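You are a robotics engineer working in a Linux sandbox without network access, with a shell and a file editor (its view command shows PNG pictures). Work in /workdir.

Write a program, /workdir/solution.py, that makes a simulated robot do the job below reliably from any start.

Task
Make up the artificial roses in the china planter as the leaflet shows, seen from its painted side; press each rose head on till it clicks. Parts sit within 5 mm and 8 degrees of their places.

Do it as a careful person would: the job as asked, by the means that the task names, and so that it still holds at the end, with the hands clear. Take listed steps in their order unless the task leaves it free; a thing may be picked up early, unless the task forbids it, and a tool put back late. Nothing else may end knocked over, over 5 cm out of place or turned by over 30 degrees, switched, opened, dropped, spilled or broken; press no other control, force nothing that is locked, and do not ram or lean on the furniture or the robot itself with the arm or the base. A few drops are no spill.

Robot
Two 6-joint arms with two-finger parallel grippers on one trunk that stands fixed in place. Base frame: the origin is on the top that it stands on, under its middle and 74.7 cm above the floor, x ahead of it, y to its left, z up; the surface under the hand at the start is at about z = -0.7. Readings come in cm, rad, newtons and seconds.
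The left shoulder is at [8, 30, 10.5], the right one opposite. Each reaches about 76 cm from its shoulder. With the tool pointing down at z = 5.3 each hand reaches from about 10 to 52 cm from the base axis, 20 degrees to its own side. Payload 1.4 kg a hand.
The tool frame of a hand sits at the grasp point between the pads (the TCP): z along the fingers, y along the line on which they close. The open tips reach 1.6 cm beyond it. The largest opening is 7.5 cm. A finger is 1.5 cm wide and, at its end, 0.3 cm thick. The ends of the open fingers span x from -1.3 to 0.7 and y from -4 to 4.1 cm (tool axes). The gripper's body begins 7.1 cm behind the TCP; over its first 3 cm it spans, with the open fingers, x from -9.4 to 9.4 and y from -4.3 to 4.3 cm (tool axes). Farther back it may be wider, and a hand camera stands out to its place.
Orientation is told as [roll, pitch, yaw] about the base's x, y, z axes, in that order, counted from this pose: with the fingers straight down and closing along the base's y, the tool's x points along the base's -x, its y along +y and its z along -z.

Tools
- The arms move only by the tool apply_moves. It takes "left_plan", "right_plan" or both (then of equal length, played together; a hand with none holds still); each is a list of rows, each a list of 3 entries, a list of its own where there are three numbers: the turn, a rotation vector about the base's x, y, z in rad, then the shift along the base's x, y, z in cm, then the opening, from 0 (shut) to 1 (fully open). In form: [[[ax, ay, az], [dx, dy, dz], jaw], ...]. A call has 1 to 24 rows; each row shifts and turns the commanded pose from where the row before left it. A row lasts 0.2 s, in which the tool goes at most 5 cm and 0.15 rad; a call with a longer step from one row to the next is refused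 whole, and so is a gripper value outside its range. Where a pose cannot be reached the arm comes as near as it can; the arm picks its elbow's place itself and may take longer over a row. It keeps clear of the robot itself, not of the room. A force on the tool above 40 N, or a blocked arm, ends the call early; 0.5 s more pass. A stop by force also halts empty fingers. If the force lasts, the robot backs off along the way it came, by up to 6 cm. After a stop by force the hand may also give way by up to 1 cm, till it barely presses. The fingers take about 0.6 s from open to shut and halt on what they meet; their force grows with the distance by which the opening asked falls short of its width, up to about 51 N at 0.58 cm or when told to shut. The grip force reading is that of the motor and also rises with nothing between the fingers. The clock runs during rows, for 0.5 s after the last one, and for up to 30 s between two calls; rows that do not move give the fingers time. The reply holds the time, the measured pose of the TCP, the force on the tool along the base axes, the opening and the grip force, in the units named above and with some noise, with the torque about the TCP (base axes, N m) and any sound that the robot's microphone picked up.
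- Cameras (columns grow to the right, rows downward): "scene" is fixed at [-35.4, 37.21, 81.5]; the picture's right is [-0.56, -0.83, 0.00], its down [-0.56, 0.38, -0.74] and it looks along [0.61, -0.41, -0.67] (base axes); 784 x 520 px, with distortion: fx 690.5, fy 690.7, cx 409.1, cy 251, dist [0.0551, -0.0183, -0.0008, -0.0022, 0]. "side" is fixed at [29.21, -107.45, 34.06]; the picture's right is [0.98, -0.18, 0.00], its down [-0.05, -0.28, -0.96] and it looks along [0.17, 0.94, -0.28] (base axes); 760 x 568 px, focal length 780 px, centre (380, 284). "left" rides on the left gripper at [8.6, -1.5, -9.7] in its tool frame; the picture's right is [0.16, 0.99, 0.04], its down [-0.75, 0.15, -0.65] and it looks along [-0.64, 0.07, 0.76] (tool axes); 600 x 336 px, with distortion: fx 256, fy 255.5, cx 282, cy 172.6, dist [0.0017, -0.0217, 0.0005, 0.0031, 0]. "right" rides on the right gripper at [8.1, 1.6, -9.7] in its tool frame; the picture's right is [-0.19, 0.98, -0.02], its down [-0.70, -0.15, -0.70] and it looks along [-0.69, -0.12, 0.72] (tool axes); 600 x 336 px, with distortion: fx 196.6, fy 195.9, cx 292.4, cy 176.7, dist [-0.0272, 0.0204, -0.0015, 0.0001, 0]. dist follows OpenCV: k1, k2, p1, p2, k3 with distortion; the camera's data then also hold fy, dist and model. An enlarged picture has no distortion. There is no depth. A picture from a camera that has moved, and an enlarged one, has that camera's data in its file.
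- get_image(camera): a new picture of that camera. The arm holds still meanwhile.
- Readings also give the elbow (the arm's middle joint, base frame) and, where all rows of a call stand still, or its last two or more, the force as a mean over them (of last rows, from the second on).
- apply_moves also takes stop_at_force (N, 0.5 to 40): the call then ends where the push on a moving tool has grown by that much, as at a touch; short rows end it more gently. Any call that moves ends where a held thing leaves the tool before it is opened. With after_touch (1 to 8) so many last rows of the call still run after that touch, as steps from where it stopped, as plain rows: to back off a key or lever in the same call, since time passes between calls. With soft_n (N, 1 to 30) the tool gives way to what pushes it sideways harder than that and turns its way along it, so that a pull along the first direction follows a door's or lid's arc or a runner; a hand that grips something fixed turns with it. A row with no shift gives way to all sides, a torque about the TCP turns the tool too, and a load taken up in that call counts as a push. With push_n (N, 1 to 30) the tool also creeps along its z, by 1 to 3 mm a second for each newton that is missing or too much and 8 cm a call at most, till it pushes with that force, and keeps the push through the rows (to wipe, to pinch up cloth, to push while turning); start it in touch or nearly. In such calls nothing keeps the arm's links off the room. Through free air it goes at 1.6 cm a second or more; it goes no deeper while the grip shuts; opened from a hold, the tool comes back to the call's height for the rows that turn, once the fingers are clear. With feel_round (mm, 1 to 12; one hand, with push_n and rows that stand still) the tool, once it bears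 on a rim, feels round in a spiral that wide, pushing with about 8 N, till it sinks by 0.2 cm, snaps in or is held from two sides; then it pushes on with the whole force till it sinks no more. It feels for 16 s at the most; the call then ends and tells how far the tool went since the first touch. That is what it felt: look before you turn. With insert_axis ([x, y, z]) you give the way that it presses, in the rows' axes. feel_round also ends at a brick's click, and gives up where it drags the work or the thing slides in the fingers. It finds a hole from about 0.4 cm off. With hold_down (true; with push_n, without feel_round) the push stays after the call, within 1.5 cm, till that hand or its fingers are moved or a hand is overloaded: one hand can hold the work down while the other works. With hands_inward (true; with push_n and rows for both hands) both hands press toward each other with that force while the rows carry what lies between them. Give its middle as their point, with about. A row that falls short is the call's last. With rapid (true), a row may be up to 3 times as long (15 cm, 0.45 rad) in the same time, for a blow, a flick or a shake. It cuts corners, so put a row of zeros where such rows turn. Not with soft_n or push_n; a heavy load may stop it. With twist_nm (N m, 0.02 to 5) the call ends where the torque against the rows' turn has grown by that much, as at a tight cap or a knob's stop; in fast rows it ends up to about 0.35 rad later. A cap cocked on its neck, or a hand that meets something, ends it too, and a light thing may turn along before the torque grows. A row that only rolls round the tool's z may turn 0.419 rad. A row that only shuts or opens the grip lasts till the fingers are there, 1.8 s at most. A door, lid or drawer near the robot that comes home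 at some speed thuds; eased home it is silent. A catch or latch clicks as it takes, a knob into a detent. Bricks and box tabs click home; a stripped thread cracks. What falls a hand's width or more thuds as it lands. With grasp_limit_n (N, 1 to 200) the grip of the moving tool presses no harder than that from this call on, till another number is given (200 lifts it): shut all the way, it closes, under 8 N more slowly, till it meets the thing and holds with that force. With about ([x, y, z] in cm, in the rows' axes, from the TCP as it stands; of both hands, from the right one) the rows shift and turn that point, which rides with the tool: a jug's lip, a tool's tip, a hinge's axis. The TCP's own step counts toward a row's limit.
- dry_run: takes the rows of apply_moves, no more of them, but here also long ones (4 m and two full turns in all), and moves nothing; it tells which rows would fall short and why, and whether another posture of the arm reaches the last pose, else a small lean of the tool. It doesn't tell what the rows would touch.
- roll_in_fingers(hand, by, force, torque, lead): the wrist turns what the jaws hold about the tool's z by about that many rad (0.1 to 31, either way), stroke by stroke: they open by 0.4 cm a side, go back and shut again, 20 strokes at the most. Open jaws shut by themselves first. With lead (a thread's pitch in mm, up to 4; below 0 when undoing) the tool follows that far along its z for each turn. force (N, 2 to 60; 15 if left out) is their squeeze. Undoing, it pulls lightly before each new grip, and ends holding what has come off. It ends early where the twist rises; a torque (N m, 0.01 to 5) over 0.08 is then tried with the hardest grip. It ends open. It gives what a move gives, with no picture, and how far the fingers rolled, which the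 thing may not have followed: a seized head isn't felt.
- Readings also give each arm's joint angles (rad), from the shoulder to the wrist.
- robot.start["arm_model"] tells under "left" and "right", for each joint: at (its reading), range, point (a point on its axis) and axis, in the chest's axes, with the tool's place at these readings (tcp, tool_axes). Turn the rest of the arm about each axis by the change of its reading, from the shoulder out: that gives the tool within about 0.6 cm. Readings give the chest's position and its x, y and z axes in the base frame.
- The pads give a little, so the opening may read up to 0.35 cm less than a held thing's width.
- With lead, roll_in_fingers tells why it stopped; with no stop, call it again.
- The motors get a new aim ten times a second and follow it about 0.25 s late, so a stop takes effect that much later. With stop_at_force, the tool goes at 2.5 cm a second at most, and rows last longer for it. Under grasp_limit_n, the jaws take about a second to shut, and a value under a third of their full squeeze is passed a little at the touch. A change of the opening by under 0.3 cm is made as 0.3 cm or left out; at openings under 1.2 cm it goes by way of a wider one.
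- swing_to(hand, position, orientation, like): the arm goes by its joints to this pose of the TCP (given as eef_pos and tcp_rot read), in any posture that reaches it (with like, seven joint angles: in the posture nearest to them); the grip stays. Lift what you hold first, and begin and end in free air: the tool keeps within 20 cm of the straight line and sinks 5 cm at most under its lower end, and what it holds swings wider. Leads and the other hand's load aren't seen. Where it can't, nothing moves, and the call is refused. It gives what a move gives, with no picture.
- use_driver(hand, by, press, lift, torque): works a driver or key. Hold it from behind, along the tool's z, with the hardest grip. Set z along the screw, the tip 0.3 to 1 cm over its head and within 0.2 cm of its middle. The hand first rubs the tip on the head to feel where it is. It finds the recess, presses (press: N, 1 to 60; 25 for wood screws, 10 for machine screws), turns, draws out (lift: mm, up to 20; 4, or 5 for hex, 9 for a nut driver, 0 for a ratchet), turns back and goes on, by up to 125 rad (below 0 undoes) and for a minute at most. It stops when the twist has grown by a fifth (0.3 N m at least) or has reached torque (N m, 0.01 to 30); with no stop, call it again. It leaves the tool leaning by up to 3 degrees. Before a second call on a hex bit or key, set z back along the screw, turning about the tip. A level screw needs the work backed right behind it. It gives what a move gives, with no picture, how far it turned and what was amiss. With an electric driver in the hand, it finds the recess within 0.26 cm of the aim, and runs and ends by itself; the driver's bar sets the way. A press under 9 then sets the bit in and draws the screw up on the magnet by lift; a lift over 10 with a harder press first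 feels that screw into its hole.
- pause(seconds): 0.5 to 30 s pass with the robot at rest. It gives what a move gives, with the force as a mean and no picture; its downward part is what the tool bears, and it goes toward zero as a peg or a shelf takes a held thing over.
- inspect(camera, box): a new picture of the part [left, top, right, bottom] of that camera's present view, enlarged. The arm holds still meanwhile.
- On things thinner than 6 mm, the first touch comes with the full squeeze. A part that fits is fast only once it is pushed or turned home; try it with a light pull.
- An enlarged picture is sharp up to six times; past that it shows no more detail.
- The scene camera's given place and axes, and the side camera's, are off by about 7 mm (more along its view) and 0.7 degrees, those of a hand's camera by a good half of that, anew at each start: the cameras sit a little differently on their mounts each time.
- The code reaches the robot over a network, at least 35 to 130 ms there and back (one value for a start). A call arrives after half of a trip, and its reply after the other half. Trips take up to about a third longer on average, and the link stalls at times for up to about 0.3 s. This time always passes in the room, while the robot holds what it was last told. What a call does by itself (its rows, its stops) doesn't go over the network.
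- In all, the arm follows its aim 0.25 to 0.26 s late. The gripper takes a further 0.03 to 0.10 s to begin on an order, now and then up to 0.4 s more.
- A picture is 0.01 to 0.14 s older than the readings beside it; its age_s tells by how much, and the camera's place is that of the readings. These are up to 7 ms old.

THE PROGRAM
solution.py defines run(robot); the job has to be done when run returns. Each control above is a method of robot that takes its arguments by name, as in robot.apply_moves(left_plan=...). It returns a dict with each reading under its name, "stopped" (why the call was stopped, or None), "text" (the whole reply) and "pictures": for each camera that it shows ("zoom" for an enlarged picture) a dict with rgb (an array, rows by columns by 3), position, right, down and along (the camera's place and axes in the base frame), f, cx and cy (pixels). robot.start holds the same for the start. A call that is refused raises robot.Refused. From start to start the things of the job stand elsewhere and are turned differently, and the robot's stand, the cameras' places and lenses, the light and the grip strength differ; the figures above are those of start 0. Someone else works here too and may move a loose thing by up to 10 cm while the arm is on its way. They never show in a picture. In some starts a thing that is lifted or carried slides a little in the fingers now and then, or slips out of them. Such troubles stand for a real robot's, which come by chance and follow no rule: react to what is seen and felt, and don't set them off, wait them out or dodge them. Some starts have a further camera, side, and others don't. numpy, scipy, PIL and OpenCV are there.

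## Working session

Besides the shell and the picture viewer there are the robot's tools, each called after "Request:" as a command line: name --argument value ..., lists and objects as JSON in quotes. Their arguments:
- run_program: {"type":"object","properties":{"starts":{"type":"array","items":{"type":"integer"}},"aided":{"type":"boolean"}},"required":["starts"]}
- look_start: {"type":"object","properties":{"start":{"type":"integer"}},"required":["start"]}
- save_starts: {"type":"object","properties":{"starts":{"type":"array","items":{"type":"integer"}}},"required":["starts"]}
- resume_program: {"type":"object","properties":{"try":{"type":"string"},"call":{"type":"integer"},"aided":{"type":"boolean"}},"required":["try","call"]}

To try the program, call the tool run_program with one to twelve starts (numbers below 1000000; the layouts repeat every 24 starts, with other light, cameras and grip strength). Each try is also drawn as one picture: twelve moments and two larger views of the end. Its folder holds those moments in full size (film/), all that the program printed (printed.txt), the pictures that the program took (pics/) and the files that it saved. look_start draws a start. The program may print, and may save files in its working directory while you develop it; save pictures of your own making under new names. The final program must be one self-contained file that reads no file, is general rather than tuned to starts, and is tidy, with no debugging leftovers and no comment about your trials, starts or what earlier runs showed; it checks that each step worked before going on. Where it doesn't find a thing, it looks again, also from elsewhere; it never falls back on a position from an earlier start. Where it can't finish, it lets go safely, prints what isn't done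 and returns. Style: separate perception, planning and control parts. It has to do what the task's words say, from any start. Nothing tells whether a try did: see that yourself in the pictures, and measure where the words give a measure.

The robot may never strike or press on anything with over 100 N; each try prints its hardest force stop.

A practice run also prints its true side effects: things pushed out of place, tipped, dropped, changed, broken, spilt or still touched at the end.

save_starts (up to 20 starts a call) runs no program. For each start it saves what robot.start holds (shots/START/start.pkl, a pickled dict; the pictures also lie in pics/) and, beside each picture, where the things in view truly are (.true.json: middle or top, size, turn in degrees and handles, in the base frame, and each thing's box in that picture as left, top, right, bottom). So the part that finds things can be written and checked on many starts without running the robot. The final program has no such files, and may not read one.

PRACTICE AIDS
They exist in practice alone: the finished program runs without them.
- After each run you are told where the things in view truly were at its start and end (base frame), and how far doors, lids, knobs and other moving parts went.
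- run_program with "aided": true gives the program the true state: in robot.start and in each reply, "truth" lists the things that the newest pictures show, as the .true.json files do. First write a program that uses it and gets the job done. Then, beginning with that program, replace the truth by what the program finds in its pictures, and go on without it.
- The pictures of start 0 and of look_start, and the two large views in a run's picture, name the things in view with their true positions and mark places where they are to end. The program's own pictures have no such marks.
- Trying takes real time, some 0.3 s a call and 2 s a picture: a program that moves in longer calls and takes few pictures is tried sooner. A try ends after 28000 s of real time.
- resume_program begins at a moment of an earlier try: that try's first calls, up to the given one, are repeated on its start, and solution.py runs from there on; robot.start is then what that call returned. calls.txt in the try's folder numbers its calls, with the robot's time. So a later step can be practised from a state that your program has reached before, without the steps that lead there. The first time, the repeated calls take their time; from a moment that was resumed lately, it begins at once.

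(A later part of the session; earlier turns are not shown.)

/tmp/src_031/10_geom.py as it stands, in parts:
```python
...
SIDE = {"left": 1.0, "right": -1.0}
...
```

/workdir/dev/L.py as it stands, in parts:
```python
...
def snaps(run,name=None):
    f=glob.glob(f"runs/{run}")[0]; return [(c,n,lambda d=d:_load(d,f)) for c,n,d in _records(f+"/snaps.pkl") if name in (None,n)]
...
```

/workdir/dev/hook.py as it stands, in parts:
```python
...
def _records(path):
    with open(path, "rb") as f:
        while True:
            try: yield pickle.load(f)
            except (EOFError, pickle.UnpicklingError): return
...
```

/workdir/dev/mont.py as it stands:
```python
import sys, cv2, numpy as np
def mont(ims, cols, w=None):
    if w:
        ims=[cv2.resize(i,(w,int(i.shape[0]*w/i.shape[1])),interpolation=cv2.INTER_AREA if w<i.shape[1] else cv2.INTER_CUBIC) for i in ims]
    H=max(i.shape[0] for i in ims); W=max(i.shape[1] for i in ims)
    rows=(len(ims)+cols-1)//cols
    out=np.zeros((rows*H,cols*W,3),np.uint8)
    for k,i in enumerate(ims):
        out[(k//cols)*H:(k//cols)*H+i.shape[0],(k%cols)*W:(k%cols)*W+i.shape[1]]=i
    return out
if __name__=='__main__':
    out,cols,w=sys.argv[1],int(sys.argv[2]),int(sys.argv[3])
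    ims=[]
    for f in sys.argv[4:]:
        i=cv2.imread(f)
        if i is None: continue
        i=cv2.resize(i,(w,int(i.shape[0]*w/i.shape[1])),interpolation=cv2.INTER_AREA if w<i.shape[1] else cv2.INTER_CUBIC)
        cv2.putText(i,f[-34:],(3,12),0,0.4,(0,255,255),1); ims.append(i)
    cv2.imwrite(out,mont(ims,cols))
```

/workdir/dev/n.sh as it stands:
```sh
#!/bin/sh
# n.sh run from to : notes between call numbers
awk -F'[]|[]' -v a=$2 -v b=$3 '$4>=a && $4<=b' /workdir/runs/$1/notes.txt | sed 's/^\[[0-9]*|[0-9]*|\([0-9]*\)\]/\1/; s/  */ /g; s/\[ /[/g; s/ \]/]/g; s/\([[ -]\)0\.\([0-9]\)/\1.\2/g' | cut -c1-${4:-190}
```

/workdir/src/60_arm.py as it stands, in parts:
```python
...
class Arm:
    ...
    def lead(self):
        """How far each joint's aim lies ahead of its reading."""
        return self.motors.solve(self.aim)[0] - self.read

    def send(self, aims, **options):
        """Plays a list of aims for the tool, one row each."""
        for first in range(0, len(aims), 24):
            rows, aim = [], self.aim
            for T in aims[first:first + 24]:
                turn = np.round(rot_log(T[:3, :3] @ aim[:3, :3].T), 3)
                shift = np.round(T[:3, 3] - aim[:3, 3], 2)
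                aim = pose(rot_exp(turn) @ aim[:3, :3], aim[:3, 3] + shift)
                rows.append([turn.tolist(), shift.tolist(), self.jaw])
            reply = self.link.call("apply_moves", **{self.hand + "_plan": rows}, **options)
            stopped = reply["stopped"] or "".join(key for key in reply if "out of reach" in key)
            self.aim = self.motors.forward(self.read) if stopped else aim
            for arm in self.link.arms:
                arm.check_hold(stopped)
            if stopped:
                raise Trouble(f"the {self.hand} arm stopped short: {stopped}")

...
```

```bash
cd /workdir && cat dev/calls.py; python3 dev/calls.py 032_start97 722 760 "yellow rose" | grep -v inspe | cut -c1-150; cat > /tmp/a.py <<'E'
exec(open('dev/L.py').read())
np.set_printoptions(precision=4)
for c,n,f in snaps('032_start97','fit_joint'):
    if c in (737,746,754,762,697):
        a=f(); arm=a[0].station.arms[1]
        print(c,'band',arm.band*1000,'lead',arm.lead()*1000,'backlash',arm.backlash*1000,arm.play)
E
python3 /tmp/a.py
```

```text
exec(open('dev/L.py').read())
run,a,b=sys.argv[1],int(sys.argv[2]),int(sys.argv[3]); what=sys.argv[4:] 
for c,n,k,r in _records(glob.glob(f'runs/{run}')[0]+'/calls.pkl'):
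    if a<=c<=b:
        h=k.get('camera') or ('left' if 'left_plan' in k else 'right'); P=k.get(h+'_plan')
        print(c,r.get('clock'),n[:5],h[0],(len(P),np.sum([p[1] for p in P],0),round(P[-1][2],2)) if P else '',r.get(h+'_eef_pos'),r.get(h+'_gripper_width'),r.get(h+'_finger_force'),r.get(h+'_wrist_force'),(r.get('stopped') or '')[:60],r.get('heard') or '',[(t['centre'],t['yaw'],t['tilt']) for t in r.get('truth') or [] if any(w in t['name'] for w in what)] or '')
722 1062.9 apply r (6, array([ 0.79, -0.65, -1.94]), 0.86) [12.06, -42.43, 3.6] 6.5 0.0 [-0.1, 0.4, 0.7]   [([12.1, -42.8, 1.7], -178.0, 0)]
723 1063.7 apply r (1, array([-0.28,  0.25,  0.46]), 0.86) [11.95, -42.3, 3.74] 6.5 0.0 [0.2, -2.3, 0.4]   [([12.1, -42.8, 1.7], -178.0, 0)]
724 1064.5 apply r (1, array([0.  , 0.12, 0.02]), 0.86) [11.96, -42.35, 3.82] 6.5 0.0 [0.8, 0.0, 0.3]   [([12.1, -42.8, 1.7], -178.0, 0)]
725 1065.9 apply r (4, array([ 0.82, -0.46, -1.78]), 0.86) [12.71, -42.54, 2.4] 6.5 0.1 [-0.3, 0.3, 1.0]   [([12.1, -42.8, 1.7], -178.0, 0)]
726 1067.0 apply r (2, array([-0.41,  0.33,  0.47]), 0.86) [12.48, -42.38, 2.54] 6.5 0.2 [0.8, -1.0, 0.2]   [([12.1, -42.8, 1.7], -178.0, 0)]
727 1067.8 apply r (1, array([ 0.01,  0.03, -0.01]), 0.86) [12.48, -42.38, 2.53] 6.5 0.1 [0.8, -0.8, -0.4]   [([12.1, -42.8, 1.7], -178.0, 0)]
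728 1068.6 apply r (1, array([ 0.  ,  0.01, -0.01]), 0.86) [12.48, -42.38, 2.53] 6.5 0.0 [0.4, -1.0, 0.9]   [([12.1, -42.8, 1.7], -178.0, 0)]
729 1069.4 apply r (1, array([0., 0., 0.]), 0.86) [12.48, -42.38, 2.53] 6.5 0.2 [1.4, -1.0, -0.6]   [([12.1, -42.8, 1.7], -178.0, 0)]
730 1070.2 apply r (1, array([0., 0., 0.]), 0.86) [12.48, -42.38, 2.53] 6.5 0.0 [0.5, 0.3, 0.2]   [([12.1, -42.8, 1.7], -178.0, 0)]
731 1073.9 apply r (5, array([0., 0., 0.]), 0.0) [12.46, -42.4, 2.54] 3.7 15.6 [0.1, -0.2, 1.4]   [([12.1, -42.8, 1.7], -178.0, 1)]
732 1076.2 apply r (6, array([ 0.66, -0.77,  2.22]), 0.0) [12.83, -42.93, 4.54] 3.67 16.5 [-0.4, 1.4, -1.4]   [([12.5, -43.4, 3.7], -178.0, 1)]
733 1078.2 apply r (6, array([-0.01,  0.03,  2.01]), 0.0) [12.86, -42.84, 6.5] 3.67 16.5 [-0.9, 0.6, -0.5]   [([12.5, -43.3, 5.7], -178.0, 1)]
734 1083.3 apply r (22, array([30.17, 21.98, 11.07]), 0.0) [42.96, -21.06, 17.94] 3.67 16.4 [-1.1, -0.7, -1.5]   [([42.9, -20.9, 17.5], 160.0, 4)]
736 1088.5 apply l (22, array([ 38.61, -50.45, -19.43]), 0.0) [54.73, -3.32, 15.75] 0.0 41.7 [-1.7, 1.2, -0.1]   [([42.9, -20.9, 17.4], 160.0, 4)]
738 1090.7 apply r (6, array([-0.1 ,  0.24, -1.54]), 0.0) [42.85, -20.82, 15.95] 4.63 23.5 [3.2, 0.9, 0.8]   [([42.8, -20.7, 15.4], 161.0, 8)]
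739 1091.5 apply r (1, array([-0.09,  0.03, -0.45]), 0.0) [42.77, -20.81, 15.64] 4.67 23.1 [3.6, 1.7, 1.5]   [([42.7, -20.7, 15.1], 161.0, 9)]
740 1092.4 apply r (1, array([-0.21,  0.23,  0.08]), 0.0) [42.66, -20.57, 15.57] 4.67 22.1 [1.6, 1.4, 1.2]   [([42.6, -20.4, 15.0], 161.0, 9)]
741 1093.2 apply r (1, array([-0.12, -0.02,  0.19]), 0.0) [42.66, -20.57, 15.64] 4.67 22.2 [1.7, 0.8, -0.5]   [([42.6, -20.4, 15.1], 161.0, 9)]
742 1094.0 apply r (1, array([-0.04, -0.02,  0.04]), 0.0) [42.63, -20.52, 15.69] 4.67 22.6 [2.7, 0.5, 0.7]   [([42.6, -20.4, 15.1], 161.0, 9)]
743 1095.0 apply r (2, array([ 0.55,  0.21, -0.44]), 0.0) [42.64, -20.45, 15.66] 4.67 22.1 [-1.7, -0.9, -0.4]   [([42.6, -20.4, 15.1], 161.0, 9)]
744 1095.8 apply r (1, array([-0.11, -0.03,  0.1 ]), 0.0) [42.64, -20.46, 15.67] 4.67 22.8 [-0.5, -0.4, 0.4]   [([42.6, -20.4, 15.1], 161.0, 9)]
747 1097.0 apply r (1, array([-0.16,  0.  ,  0.2 ]), 0.0) [42.63, -20.41, 15.68] 4.67 22.4 [-0.8, -1.1, -1.1]   [([42.5, -20.3, 15.1], 161.0, 9)]
748 1097.8 apply r (1, array([ 0.01,  0.  , -0.03]), 0.0) [42.63, -20.41, 15.68] 4.67 22.5 [0.2, -0.2, 0.0]   [([42.5, -20.3, 15.1], 161.0, 9)]
749 1098.6 apply r (1, array([ 0.21,  0.08, -0.25]), 0.0) [42.62, -20.38, 15.67] 4.67 22.3 [-0.9, 0.0, -0.4]   [([42.5, -20.3, 15.1], 161.0, 9)]
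750 1099.6 apply r (2, array([-0.51, -0.19,  0.51]), 0.0) [42.6, -20.4, 15.69] 4.67 22.7 [0.4, 0.5, -0.1]   [([42.5, -20.3, 15.1], 161.0, 9)]
751 1100.5 apply r (1, array([0.1 , 0.03, 0.  ]), 0.0) [42.61, -20.4, 15.68] 4.67 22.9 [-1.5, -0.7, -1.0]   [([42.5, -20.3, 15.1], 161.0, 9)]
752 1101.3 apply r (1, array([-0.04, -0.01,  0.02]), 0.0) [42.6, -20.4, 15.69] 4.67 22.3 [0.6, 0.2, -0.8]   [([42.5, -20.3, 15.1], 161.0, 9)]
755 1102.4 apply r (1, array([-0.1 , -0.06,  0.03]), 0.0) [42.6, -20.4, 15.69] 4.67 22.4 [0.8, -0.3, -0.9]   [([42.5, -20.3, 15.1], 161.0, 9)]
756 1103.2 apply r (1, array([0.09, 0.03, 0.04]), 0.0) [42.6, -20.4, 15.69] 4.67 22.7 [1.4, 0.0, 0.1]   [([42.5, -20.3, 15.1], 161.0, 9)]
757 1104.2 apply r (1, array([-0.11, -0.04,  0.  ]), 0.0) [42.61, -20.4, 15.76] 4.67 22.2 [1.7, 0.5, 0.8]   [([42.5, -20.3, 15.2], 161.0, 9)]
758 1105.0 apply r (1, array([ 0.04,  0.01, -0.01]), 0.0) [42.62, -20.4, 15.75] 4.67 22.5 [-0.1, -0.6, -1.0]   [([42.5, -20.3, 15.2], 161.0, 9)]
759 1105.9 apply r (1, array([-0.03,  0.  ,  0.05]), 0.0) [42.57, -20.44, 15.77] 4.67 22.6 [1.1, -0.2, -0.9]   [([42.5, -20.3, 15.2], 161.0, 9)]
760 1106.7 apply r (1, array([ 0.03,  0.01, -0.01]), 0.0) [42.57, -20.43, 15.75] 4.67 22.2 [0.1, 0.4, -0.1]   [([42.5, -20.3, 15.2], 161.0, 9)]
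697 band [[ -0.5    -11.1437 -24.8842  -4.2507  -7.6714  -0.55  ]
 [ 11.       8.8202   1.2     19.5586  10.0002  12.1   ]] lead [  8.4268   1.3016 -25.8685  20.9069  -0.8133  10.5206] backlash [2.1754 0.4    0.01   0.3    0.8    0.6   ] [-1. -1. -1.  1. -1. -1.]
737 band [[ -7.058  -15.5276 -12.6459  -8.6413  -9.8658  -7.7638]
 [  3.4565   7.6043  12.0401  17.645    8.7391   3.8245]] lead [ 17.4579   5.4773 -10.5737  16.9254   4.6689  21.6502] backlash [2.1754 0.4    0.01   0.3    0.8    0.6   ] [ 1.  1. -1.  1.  1.  1.]
746 band [[ -6.4406 -19.8649  -7.9303  -7.9363  -9.906   -7.0847]
 [ 11.       3.4473   6.6334  16.1015   8.5852  12.1   ]] lead [19.1567 -4.5491 -3.2892  0.0786  8.7781 27.8373] backlash [2.1754 0.4    0.01   0.3    0.8    0.6   ] [ 0.6682 -1.      1.     -1.     -1.      1.    ]
754 band [[ -6.4406 -18.9264  -6.7846  -1.25    -9.906   -7.0847]
 [ 11.       3.4473   1.2     15.6335   8.7769  12.1   ]] lead [ 18.5399 -15.2395  -7.0675  16.5442   7.7606  27.9601] backlash [2.1754 0.4    0.01   0.3    0.8    0.6   ] [ 1.     -1.      1.     -1.      0.8062 -0.0547]
762 band [[ -6.4406 -20.0972  -4.4172  -1.25    -9.906   -7.0847]
 [ 11.       3.4473   1.2     15.6567   8.9191  12.1   ]] lead [ 19.0192 -19.2371  -3.0878  14.5129   8.7558  27.6921] backlash [2.1754 0.4    0.01   0.3    0.8    0.6   ] [ 0.5749  0.1761  1.     -1.     -0.5725  0.9991]
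```

```bash
cd /workdir && cat > dev/aimdrift.py <<'E'
exec(open('dev/L.py').read())
for run in sorted(glob.glob('runs/'+sys.argv[1])):
  R=list(_records(run+'/calls.pkl'))
  for h in SIDE:
    aim=np.array(R[0][3][h+'_eef_pos']); D=[]
    for c,n,k,r in R[1:]:
        if h+'_plan' in k:
            aim=aim+np.sum([p[1] for p in k[h+'_plan']],0)
            if r.get('stopped') or any('out of reach' in key for key in r): aim=np.array(r[h+'_eef_pos']); print('  reset',h,c)
            D.append(np.r_[c,aim-r[h+'_eef_pos']])
            odd=[key for key in r if not key.startswith(('left','right','chest')) and key not in('clock','stopped','truth','heard')]
            if odd and len(sys.argv)>2: print(c,h,{o:r[o] for o in odd})
    D=np.array(D); w=int(sys.argv[3]) if len(sys.argv)>3 else 40
    print(run[5:],h,' '.join(f"{int(D[i,0])}:{np.median(D[i:i+w,1:],0).round(1)}" for i in range(0,min(len(D)-10,w*12),w)).replace('0.','.'))
E
python3 dev/aimdrift.py 032_start97 x 15 | cut -c1-400 | tail -20; python3 dev/aimdrift.py '032_start10[0148]' | cut -c1-300
```

```text
  reset left 235
235 left {'stopped in row 3 (left hand)': 'the held thing left the tool; the commanded pose is now the measured one'}
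032_start97 left 1:[-.   .  -.1] 56:[-. -.  .] 150:[ .  -.2 -. ] 209:[ .1  .1 -.6] 227:[.  .  .1] 246:[ .1 -.1  .4] 266:[.2 .  .3] 285:[.  .  .5] 319:[ .1 -.1 -.1] 377:[ .1 -.1 -.2] 398:[ .1 -.2  .1] 472:[ .1 -.1  .3]
032_start97 right 2:[-.1 -.   . ] 89:[ .   .  -.1] 130:[-.1 -.1 -.1] 172:[-.   .1 -. ] 304:[-.1  .4  .2] 326:[-.2  .4  .4] 345:[-.1  .3  .3] 402:[-.2  .4 -. ] 420:[.  .5 .5] 439:[-.1  .5  .2] 509:[-.1  .4  .2] 529:[-.1  .4  .3]
  reset left 628
032_start100 left 1:[-.  . -.] 149:[-. -. -.] 229:[-.   .   .1] 284:[.  .1 . ] 344:[ .   .  -.1] 402:[-.   .   .2] 455:[-.   .  -.1] 543:[-.   .   .1] 600:[-.1 -.1 -.2] 978:[-.1  .  -.1] 1027:[-.  -.2  .2]
032_start100 right 2:[-.1 -.  -. ] 206:[-.   .2  .1] 526:[-.2  .4 -.3] 671:[-.2  .5 -.5] 725:[-.2  .5 -.3] 774:[-.2  .5 -.4] 822:[-.2  .3 -.3] 873:[-.2  .5 -.1] 923:[-.2  .3 -.4] 971:[-.2  .5 -.4] 1082:[-.3  .5 -.3] 1130:[-.5  .  -.3]
032_start101 left 1:[ . -.  .] 243:[ .  -.   .2] 409:[-.2 -.2 -.4]
032_start101 right 2:[-.1  .1  .1] 167:[.  .  .1] 230:[.1 .1 . ] 289:[-.   .   .2] 344:[.  .1 .1] 443:[-.   .   .1] 500:[-.   .1 -.1] 554:[.  .1 .1] 607:[-. -. -.] 659:[ .  -.1 -.1] 715:[-.2  .1 -. ] 767:[ .1 -.   . ]
032_start104 left 1:[ .1 -.1  . ] 141:[ .1  .  -.2] 246:[ .1 -.   .1] 299:[.1 .1 .1] 354:[.1 .1 .1] 409:[.2 .  .2] 465:[ .1 -.  -. ] 520:[ .1 -.  -.1] 597:[ .  -.1 -.1] 681:[.1 .1 . ] 729:[ .  -.1  .1] 782:[-.1 -.1 -. ]
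032_start104 right 2:[ .   .2 -.2] 210:[.  .2 . ] 625:[-.   .  -.4] 813:[ .   .1 -. ] 865:[.1 .  . ] 924:[ .  -.1 -.2] 979:[ .  -.1 -.2] 1026:[-.   .  -.2] 1084:[ .1 -.1 -.6] 1132:[ .   .1 -.1] 1189:[-.2 -.  -.4] 1241:[-.   .1  .3]
032_start108 left 1:[-.1 -.   . ] 168:[-.   .1 -.1] 295:[ .  -.1  .1] 350:[ .1 -.1  .3] 398:[-.   .   .5] 494:[ .  -.   .2] 590:[.1 .  .3] 643:[-.  -.1 -.2] 854:[-.1 -.1 -. ] 1090:[-.   .   .3] 1140:[ .  -.  -.2]
032_start108 right 2:[ .  -.  -.1] 190:[-.   .2 -.1] 460:[ .2  .1 -.2] 553:[ .1 -.   .2] 671:[ .  -.   .4] 719:[ .1  .  -.1] 774:[.1 .  .4] 876:[-.   .   .6] 935:[ .  -.1  .5] 984:[-.1  .   .4] 1045:[ .1  .  -.2] 1205:[-.  -.1  . ]
```

```bash
cd /workdir && cat > /tmp/a.py <<'E'
exec(open('dev/L.py').read())
for run,a,b in (('032_start97',168,306),('032_start100',180,260)):
    R=list(_records('runs/'+run+'/calls.pkl')); h='right'
    aim=np.array(R[0][3][h+'_eef_pos']); print(run)
    for c,n,k,r in R[1:]:
        if h+'_plan' in k:
            aim=aim+np.sum([p[1] for p in k[h+'_plan']],0)
            if a<=c<=b: print(c,len(k[h+'_plan']),aim-r[h+'_eef_pos'],r[h+'_eef_pos'],np.array(r[h+'_joint angles']))
E
python3 /tmp/a.py | cut -c1-130
```

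```text
032_start97
168 19 [ 0.48  0.17 -0.24] [52.92, -21.54, 8.58] [0.2  0.43 0.   1.53 0.59 1.64 0.04]
170 7 [-0.08 -0.33  0.78] [40.57, -31.91, 10.41] [-0.02  0.33  0.    1.51  1.17  1.66  0.04]
172 17 [-0.07 -0.3  -0.18] [41.08, -46.42, 8.11] [-0.29  0.44  0.    1.48  1.21  2.16  1.52]
174 9 [-0.02 -0.12  0.03] [24.66, -43.66, 8.14] [-0.56 -0.05  0.    2.04  1.1   1.81  0.56]
176 16 [-0.44  0.35 -0.01] [15.61, -51.97, 7.22] [-1.13 -0.12  0.    2.13  1.14  1.87  1.66]
178 5 [0.12 0.17 0.53] [18.58, -47.95, 8.38] [-1.08 -0.16  0.    2.12  1.22  1.68  1.61]
180 7 [-0.04  0.01 -0.42] [28.7, -34.71, 6.77] [-0.32 -0.08  0.    2.12  1.21  1.67  1.85]
182 6 [0.09 0.12 0.04] [28.81, -32.06, 7.06] [-0.21 -0.11  0.    2.13  1.17  1.66  1.61]
184 14 [ 0.04 -0.07  0.02] [30.13, -35.73, 7.27] [-0.28 -0.23  0.    2.23  0.79  1.53  0.12]
186 8 [0.39 0.2  0.12] [49.64, -33.64, 11.42] [-0.15  0.05  0.    2.08  0.09  1.44  0.16]
188 18 [-0.07  0.2  -0.28] [49.54, -23.2, 10.29] [-0.01  0.62  0.    1.15  1.38  1.38  1.84]
190 16 [-0.16  0.08 -0.09] [16.31, -46.16, 34.42] [-0.98 -0.55  0.    1.44  1.37  1.59 -0.02]
203 17 [ 0.09  0.12 -0.27] [26.28, -15.24, 17.96] [ 0.9  -0.48  0.    2.09  0.92  2.09  0.38]
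205 24 [ 0.03 -0.04 -0.15] [43.42, -30.85, 13.47] [-0.09  0.29  0.    1.44  1.21  1.2  -1.01]
226 18 [-0.14  0.31  0.1 ] [16.29, -46.39, 34.23] [-0.99 -0.55  0.    1.45  1.36  1.58 -0.04]
259 13 [ 0.1   0.5  -0.35] [37.99, -22.33, 17.94] [ 0.24 -0.13  0.    1.79  0.91  1.66  0.27]
261 15 [-0.06  0.23  0.32] [21.56, -15.55, 15.52] [ 0.85 -0.38  0.    2.01  1.4   1.95  1.85]
304 17 [0.33 0.52 0.15] [41.79, 3.78, 17.34] [ 0.76  0.26  0.    1.53  0.5   1.57 -0.04]
305 3 [0.3  0.51 0.11] [41.82, 3.79, 17.38] [ 0.76  0.26  0.    1.53  0.5   1.56 -0.04]
032_start100
180 12 [-0.67 -0.61  0.33] [32.08, -37.24, 10.74] [-0.12  0.1   0.    1.8   1.27  1.6  -0.99]
182 20 [ 0.09 -0.05 -0.34] [35.52, -34.96, 7.69] [-0.01  0.17  0.    1.84  1.14  2.09  1.24]
184 11 [ 0.06  0.31 -0.22] [25.97, -22.45, 5.9] [0.11 0.02 0.   2.11 1.11 1.42 0.69]
186 20 [0.38 0.24 0.11] [34.99, -21.99, 5.11] [ 0.2   0.09  0.    2.01  0.95  1.2  -1.39]
188 11 [-0.19  0.56  0.25] [42.71, -0.05, 10.91] [ 0.6   0.35  0.    1.58  0.67  1.09 -1.21]
190 15 [ 0.12  0.5  -0.04] [47.64, 7.75, 14.02] [0.83 0.47 0.   1.48 0.21 1.97 0.33]
192 23 [-0.19  0.35  0.02] [16.24, -46.78, 34.29] [-0.99 -0.56  0.    1.46  1.34  1.59 -0.06]
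206 21 [-0.09  0.14 -0.42] [19.66, -0.79, 18.49] [ 1.18 -0.4   0.    2.11  0.6   1.81  0.58]
208 16 [0.38 0.22 0.34] [36.12, -11.6, 14.01] [ 0.43 -0.12  0.    1.98  0.66  1.15 -0.72]
227 20 [0.06 0.33 0.11] [15.99, -46.76, 34.2] [-1.02 -0.55  0.    1.45  1.36  1.57 -0.08]
241 18 [-0.24  0.33 -0.51] [34.1, -4.82, 12.82] [ 0.62  0.14  0.    1.71  0.83  1.3  -0.02]
```

```bash
cd /workdir && dev/n.sh 032_start119 530 600 200 | head -22; python3 dev/calls.py 032_start119 546 568 "leaf" | grep -v inspe | cut -c1-230
```

```text
531 place leaf [1.83 .85 1.22 .83] [.97 .96] .84 [14.07 8.36 -.36] [-0. -.01 1.]
531 take leaf -1.03 left tilt .5 [.43 -0. 1.98] [14.07 8.36 -.36] None
534 place leaf [1.9] [.95] .92 [14.19 8.37 -.49] [-.01 -0. 1.]
534 confirm [-.01 .09 .15]
538 grip [.06 -.02 -.1] .96 [-.2 .2 .3]
540 carry -.69 [-.77 .18 1.59 .98 -.28 -.57]
544 joint 1 [.79 .87 .89 .77] [.66, .91] rel [-.47 -.16 2.46] tilt [-.01 .02] [-.01 -0.] twist -.01 sd [.03 .07 .04] slip [.01 -.01 0.] cross .98
550 joint 0 [.8 .84 .89 .83] [.55, .89] rel [.08 .08 .49] tilt [-0. -.01] [-.01 0.] twist .0 sd [.02 .05 .04] slip [-.02 .04 -.04] cross .98
554 enter [.1 .01] -.28
555 MISS -.01 .1 [1. -2.1 2.3]
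559 joint 0 [.83 .89 .85 .85] [.74, .81] rel [.03 -.04 .46] tilt [-.01 -.01] [-.01 0.] twist .0 sd [.02 .05 .04] slip [.02 -.02 -.02] cross .98
560 enter [-.02 .03] -.2
561 enter [.02 -.02] .4
562 !! apply_moves stopped in row 1 (left hand): the held thing left the tool; the commanded pose is now the measured one None
562 TROUBLE the leaf slipped out of the fingers
569 place leaf [.35] [.41 .37] .0 [33.84 5.85 17.08] [-.03 0. 1.]
594 leaf [.05, .03, .03] [.19, .15]
594 leaf [.04, .03, .03] [.15, .05, .1]
594 leaf [.04, .03, .03] [.21, .13, .21]
598 place leaf [.06 .07 .15 .06] [.27 .44] .0 [41.11 5.75 -.57] [.57 .55 .61]
546 827.8 apply l (1, array([ 0.08,  0.23, -0.34]), 0.0) [34.96, 5.54, 19.88] 0.96 7.6 [-0.4, -0.1, -1.2]   [([34.2, 0.7, 10.2], -97.0, 0), ([34.9, 5.4, 18.9], -98.0, 1), ([35.5, 9.9, 10.2], -98.0, 0), ([63.4, 17.3, 12.7], -84.0, 
547 828.8 apply l (2, array([-0.18,  0.09,  0.57]), 0.0) [34.9, 5.56, 20.09] 0.96 7.2 [-1.1, 1.3, -1.9]   [([34.2, 0.7, 10.2], -97.0, 0), ([34.9, 5.4, 19.1], -98.0, 1), ([35.5, 9.9, 10.2], -98.0, 0), ([63.4, 17.3, 12.7], -84.0, 0)
548 829.8 apply l (2, array([ 0.2 , -0.8 , -0.64]), 0.0) [34.86, 5.39, 20.06] 0.96 7.6 [-0.4, 1.7, -1.1]   [([34.2, 0.7, 10.2], -97.0, 0), ([34.9, 5.4, 19.1], -98.0, 1), ([35.5, 9.9, 10.2], -98.0, 0), ([63.4, 17.3, 12.7], -84.0, 0
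551 830.8 apply l (1, array([-0.3 ,  0.09, -0.13]), 0.0) [34.89, 5.21, 20.07] 0.96 6.8 [1.7, 0.2, 0.8]   [([34.2, 0.7, 10.2], -97.0, 0), ([34.9, 5.2, 19.1], -98.0, 1), ([35.5, 9.9, 10.2], -98.0, 0), ([63.4, 17.3, 12.7], -84.0, 0)]
552 831.6 apply l (1, array([0.13, 0.43, 0.11]), 0.0) [34.85, 5.5, 19.7] 0.96 7.3 [-1.1, 0.8, -1.1]   [([34.2, 0.7, 10.2], -97.0, 0), ([34.8, 5.4, 18.7], -98.0, 1), ([35.5, 9.9, 10.2], -98.0, 0), ([63.4, 17.3, 12.7], -84.0, 0)]
553 832.3 apply l (1, array([-0.35, -0.21,  0.38]), 0.0) [34.7, 5.39, 19.72] 0.96 7.4 [-0.8, -0.2, -1.8]   [([34.2, 0.7, 10.2], -97.0, 0), ([34.8, 5.4, 18.7], -98.0, 2), ([35.5, 9.9, 10.2], -98.0, 0), ([63.4, 17.3, 12.7], -84.0, 0
554 833.3 apply l (2, array([ 0.64, -0.15, -0.51]), 0.0) [34.94, 5.4, 19.85] 0.96 7.1 [-2.2, 1.2, -1.7]   [([34.2, 0.7, 10.2], -97.0, 0), ([34.9, 5.3, 18.9], -98.0, 1), ([35.5, 9.9, 10.2], -98.0, 0), ([63.4, 17.3, 12.7], -84.0, 0)
555 834.2 apply l (1, array([-0.5 ,  0.02, -0.3 ]), 0.0) [34.84, 5.23, 19.61] 0.96 8.0 [1.0, -2.1, 2.3]   [([34.2, 0.7, 10.2], -97.0, 0), ([34.9, 5.2, 18.6], -98.0, 1), ([35.5, 9.9, 10.2], -98.0, 0), ([63.4, 17.3, 12.7], -84.0, 0)
556 835.1 apply l (2, array([0.12, 0.25, 0.87]), 0.0) [34.82, 5.33, 20.17] 0.96 7.4 [-0.6, 0.6, -1.7]   [([34.2, 0.7, 10.2], -97.0, 0), ([34.9, 5.3, 19.2], -98.0, 1), ([35.5, 9.9, 10.2], -98.0, 0), ([63.4, 17.3, 12.7], -84.0, 0)]
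557 835.9 apply l (1, array([ 0.06,  0.1 , -0.31]), 0.0) [34.87, 5.4, 20.1] 0.96 7.0 [1.9, -0.2, 1.4]   [([34.2, 0.7, 10.2], -97.0, 0), ([34.9, 5.3, 19.1], -98.0, 1), ([35.5, 9.9, 10.2], -98.0, 0), ([63.4, 17.3, 12.7], -84.0, 0)]
560 837.1 apply l (1, array([-0.03,  0.04, -0.09]), 0.0) [34.82, 5.45, 19.86] 0.96 7.6 [0.9, -0.8, -0.6]   [([34.2, 0.7, 10.2], -97.0, 0), ([34.8, 5.3, 18.9], -98.0, 1), ([35.5, 9.9, 10.2], -98.0, 0), ([63.4, 17.3, 12.7], -84.0, 0
561 837.9 apply l (1, array([-0.14, -0.23, -0.51]), 0.0) [34.78, 5.3, 19.27] 0.96 7.3 [2.7, -3.1, 1.1]   [([34.2, 0.7, 10.2], -97.0, 0), ([34.8, 5.3, 18.2], -98.0, 2), ([35.5, 9.9, 10.2], -98.0, 0), ([63.4, 17.3, 12.7], -84.0, 0)]
562 839.3 apply l (1, array([ 0.02,  0.05, -0.25]), 0.0) [34.81, 5.19, 18.93] 0.36 17.2 [0.9, 0.9, 0.5] stopped in row 1 (left hand): the held thing left the tool;   [([34.3, 0.7, 10.2], -97.0, 0), ([34.9, 5.2, 13.4], -40.0, 1), (
563 840.9 apply l (4, array([0., 0., 0.]), 0.27) [34.83, 5.21, 18.94] 2.08 0.1 [-0.4, 0.6, -0.2]   [([34.3, 0.7, 10.2], -97.0, 0), ([34.9, 5.4, 13.4], -40.0, 0), ([35.5, 10.0, 10.2], -94.0, 0), ([63.4, 17.3, 12.7], -84.0, 0)]
564 842.5 apply l (5, array([-0.85,  0.16,  1.8 ]), 0.27) [34.08, 5.26, 19.93] 2.08 0.1 [-0.5, 1.2, -2.7]   [([34.3, 0.7, 10.2], -97.0, 0), ([34.9, 5.4, 13.4], -40.0, 0), ([35.5, 10.0, 10.2], -94.0, 0), ([63.4, 17.3, 12.7], -84.0,
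565 844.0 apply l (5, array([-0.75,  0.11,  1.43]), 0.27) [33.2, 5.4, 21.43] 2.08 0.2 [0.1, 0.3, -1.3]   [([34.3, 0.7, 10.2], -97.0, 0), ([34.9, 5.4, 13.4], -40.0, 0), ([35.5, 10.0, 10.2], -94.0, 0), ([63.4, 17.3, 12.7], -84.0, 0)
566 845.7 apply l (5, array([-1.19,  4.59,  3.05]), 0.27) [32.39, 9.9, 25.18] 2.08 0.1 [0.9, -1.7, 1.2]   [([34.3, 0.7, 10.2], -97.0, 0), ([34.9, 5.4, 13.4], -40.0, 0), ([35.5, 10.0, 10.2], -94.0, 0), ([63.4, 17.3, 12.7], -84.0, 0
568 847.6 apply r (6, array([-6.41,  0.67, -0.02]), 0.0) [38.0, -6.06, 20.33] 0.0 20.4 [0.8, 0.7, -0.8]   [([34.3, 0.7, 10.2], -97.0, 0), ([34.9, 5.4, 13.4], -40.0, 0), ([35.5, 10.0, 10.2], -94.0, 0), ([63.4, 17.3, 12.7], -84.0, 0
```

```bash
cd /workdir && python3 dev/leafgrip.py 032 | cut -c1-220
```

```text
start100 l 0.5 427:0.8/32 | 451:0.9/38 t1 z-0.2 | 452:1.12/7 t0 z-0.7
start100 r 0.6 504:1.04/4 | 519:1.1/6 t3 z-1.7 | 520:1.18/7 t3 z-2.7
start100 l 0.7 545:1.0/7 | 549:1.0/7 t22 z-0.8 | 550:1.0/7 t1 z2.4
start101 r 0.6 457:0.83/31 | 474:1.17/7 t2 z-0.3
start101 r 0.5 505:0.81/29 | 521:0.94/36 t1 z-0.1 | 522:1.12/8 t1 z-0.6
start101 r 0.5 574:1.07/4
start103 l 0.6 428:0.84/28 | 431:1.01/6 t0 z3.1
start103 l 0.5 493:0.82/29
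start103 r 0.6 521:0.84/29 | 535:0.99/38 t0 z-0.2 | 536:1.18/8 t0 z-0.7
start103 l 0.5 561:0.82/26 | 564:0.82/27 t34 z20.7 | 565:0.82/27 t2 z2.9 | 575:0.94/33 t1 z-0.2 | 576:1.13/7 t0 z-0.7
start104 l 0.6 444:0.76/40 | 471:1.07/9 t1 z-0.7
start104 l 0.6 497:0.78/52 | 498:0.9/8 t1 z-10.0 | 510:0.99/9 t3 z-0.6 | 511:1.09/7 t3 z-1.7
start104 l 0.7 539:1.11/8
start104 l 0.5 664:0.73/37 | 745:0.88/45 t1 z-0.3 | 746:1.07/9 t2 z-0.6
start107 l 0.6 444:1.15/3 | 447:1.0/7 t2 z2.8 | 461:1.04/9 t1 z-2.2 | 462:1.22/6 t1 z-3.1
start107 r 0.6 481:0.89/22 | 530:1.04/31 t1 z-0.1 | 531:1.26/7 t1 z-0.7
start107 r 0.5 581:1.22/3
start108 r 0.6 656:1.08/4
start108 r 0.7 732:0.87/24 | 787:0.99/32 t2 z-0.5 | 788:1.18/7 t2 z-0.7
start108 l 0.7 823:1.21/8
start108 r 0.7 875:1.08/5 | 905:1.18/10 t1 z-5.3
start109 r 0.7 460:1.05/7 | 480:1.29/6 t1 z-1.5
start109 r 0.6 530:0.95/20 | 533:0.94/20 t50 z32.9 | 534:0.94/20 t2 z3.2 | 565:1.16/31 t2 z-0.1 | 566:1.29/7 t1 z-1.0
start109 r 0.7 623:1.19/4
start117 l 0.6 454:0.9/25 | 466:1.08/35 t1 z-0.2 | 467:1.27/9 t1 z-0.6
start117 r 0.6 491:0.9/22 | 504:1.02/31 t0 z-0.1 | 505:1.21/9 t0 z-0.4
start117 r 0.5 557:0.93/40 | 558:0.87/36 t1 z-14.9 | 572:1.18/10 t1 z-0.3 | 573:1.24/6 t1 z-0.6
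start119 l 0.6 426:1.0/4
start119 l 0.4 466:0.96/8 | 469:0.96/7 t21 z7.8 | 470:0.96/7 t0 z2.8 | 492:1.16/7 t2 z-1.8
start119 l 0.5 538:0.96/7 | 562:0.36/17 t1 z-5.2
start96 r 0.6 458:1.12/2
start96 r 0.4 497:1.09/5 | 500:1.09/5 t18 z13.3 | 501:1.09/4 t0 z2.6
start96 r 0.5 563:1.09/5 | 566:1.09/4 t14 z8.0 | 567:1.09/5 t1 z2.7
start97 r 0.6 515:1.19/3
start97 r 0.6 556:0.9/24 | 569:1.23/6 t1 z-0.5
start97 r 0.5 664:1.15/3
start97 r 0.6 664:1.15/3
start99 r 0.5 488:0.94/26 | 503:1.15/12 t0 z-0.2 | 504:1.28/6 t1 z-0.6
start99 r 0.6 530:1.15/3
start99 r 0.5 570:1.21/4
```

```bash
cd /workdir && dev/n.sh 032_start103 755 1012 190 | grep -v "joint\|confirm\|place " | head -70
```

```text
762 enter [0. -.08] -.11
763 enter [.02 -.07] .32
764 straight .08 .79 [2.2 1.2 -.2]
765 press 4.0 .93 .16 [.5 -.1 4.4] 
766 !! apply_moves None snap
766 press 7.5 1.13 .27 [.5 .6 9.9] snap
771 straight .12 .98 [-.9 -1.8 -.6]
776 check red rose offset .14 high .0 twist .0 True
776 take white rose -1.83 right tilt .68 [-.22 .22 2.49] [33.05 -46.16 .1] None
784 grip [0. -.01 -.09] 3.46 [0. .4 .1]
786 carry -1.27 [.83 .55 .92 1.02 -.02 -.01]
791 TROUBLE a straight move of the right arm is out of reach
791 carry -inf [.89 1.09 .24 2.42 .17 2.99]
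791 TROUBLE the white rose cannot be placed as it is held
791 carry -.45 [-.06 .39 1.85 .34 -.08 -.01]
810 take white rose -2.25 right tilt .75 [-.34 0. 2.47] [49.58 -32.02 -0.] None
820 grip [0. -.05 .03] 3.46 [1.5 .1 .7]
822 carry -.83 [.79 .53 .98 .95 -.22 -.24]
826 TROUBLE a straight move of the right arm is out of reach
827 carry -inf [.95 1.06 .24 2.27 .5 2.29]
827 TROUBLE the white rose cannot be placed as it is held
827 carry -.47 [1.25 .59 1.56 .38 -.15 -.15]
846 take white rose -2.43 right tilt .75 [-.17 -.3 2.47] [19.46 18.17 .27] None
857 grip [.07 0. .04] 3.51 [-.7 -.7 -.2]
859 carry -.72 [.84 .5 1.01 .92 -.01 -.01]
864 TROUBLE a straight move of the right arm is out of reach
865 carry -inf [.97 .96 .24 1.74 .6 1.07]
865 TROUBLE the white rose cannot be placed as it is held
865 carry -.43 [1.3 .57 1.57 .36 .02 -.04]
884 take white rose -2.22 right tilt .75 [.17 -.3 2.47] [19.58 18.22 .22] None
893 grip [.07 .03 .05] 3.53 [0. -1.1 .8]
895 carry -.76 [.84 .51 1. .92 -.01 -.01]
911 enter [.01 -.05] -.28
912 enter [-.03 -.08] .54
915 straight .07 .61 [2. 1.8 .9]
916 press 4.0 .89 .04 [-1.6 -.6 3.5] 
917 press 7.5 1.23 .14 [1.3 .6 6.1] 
918 press 11.0 1.35 .13 [-.5 -1.2 10.1] 
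919 press 14.5 1.5 .15 [-1.2 -1.9 10.9] 
920 press 18.0 1.73 .14 [.3 -.3 17.3] 
921 press 21.5 1.87 .15 [1.4 0. 20.7] 
923 TROUBLE the white rose did not click
925 carry -.47 [.8 .47 1.06 .89 -.1 .01]
939 enter [-.03 .03] -.22
940 enter [.01 .06] .45
942 straight .06 .6 [2.2 2.1 .8]
943 press 4.0 .88 .19 [-.8 0. .8] 
944 press 7.5 1.28 .14 [-.7 .9 8.1] 
945 press 11.0 1.38 .13 [1.5 .9 11.8] 
946 press 14.5 1.48 .12 [.6 -1.4 12.2] 
947 press 18.0 1.77 .18 [.1 .4 17.7] 
948 press 21.5 1.94 .23 [1.4 -.7 20.9] 
950 TROUBLE the white rose did not click
952 carry -.99 [1.23 .51 1.75 .14 -.18 -.11]
970 take white rose -2.11 right tilt .68 [.16 -.27 2.49] [19.72 18.15 .12] None
979 grip [.03 -.09 -.07] 3.51 [.3 -1.9 1.2]
981 carry -.76 [.83 .51 1.01 .95 -.02 -0.]
996 enter [-.02 -.01] -.22
997 enter [.01 .01] .27
998 straight .01 .7 [1.7 2.1 .6]
999 press 4.0 .9 .04 [1. .8 3.7] 
1000 !! apply_moves None snap
1000 press 7.5 1.12 .14 [1.7 -.6 5.] snap
1005 straight .46 1.0 [1.6 -.1 -.1]
1010 check white rose offset .42 high .01 twist .0 True
1012 END 1829 MB
```

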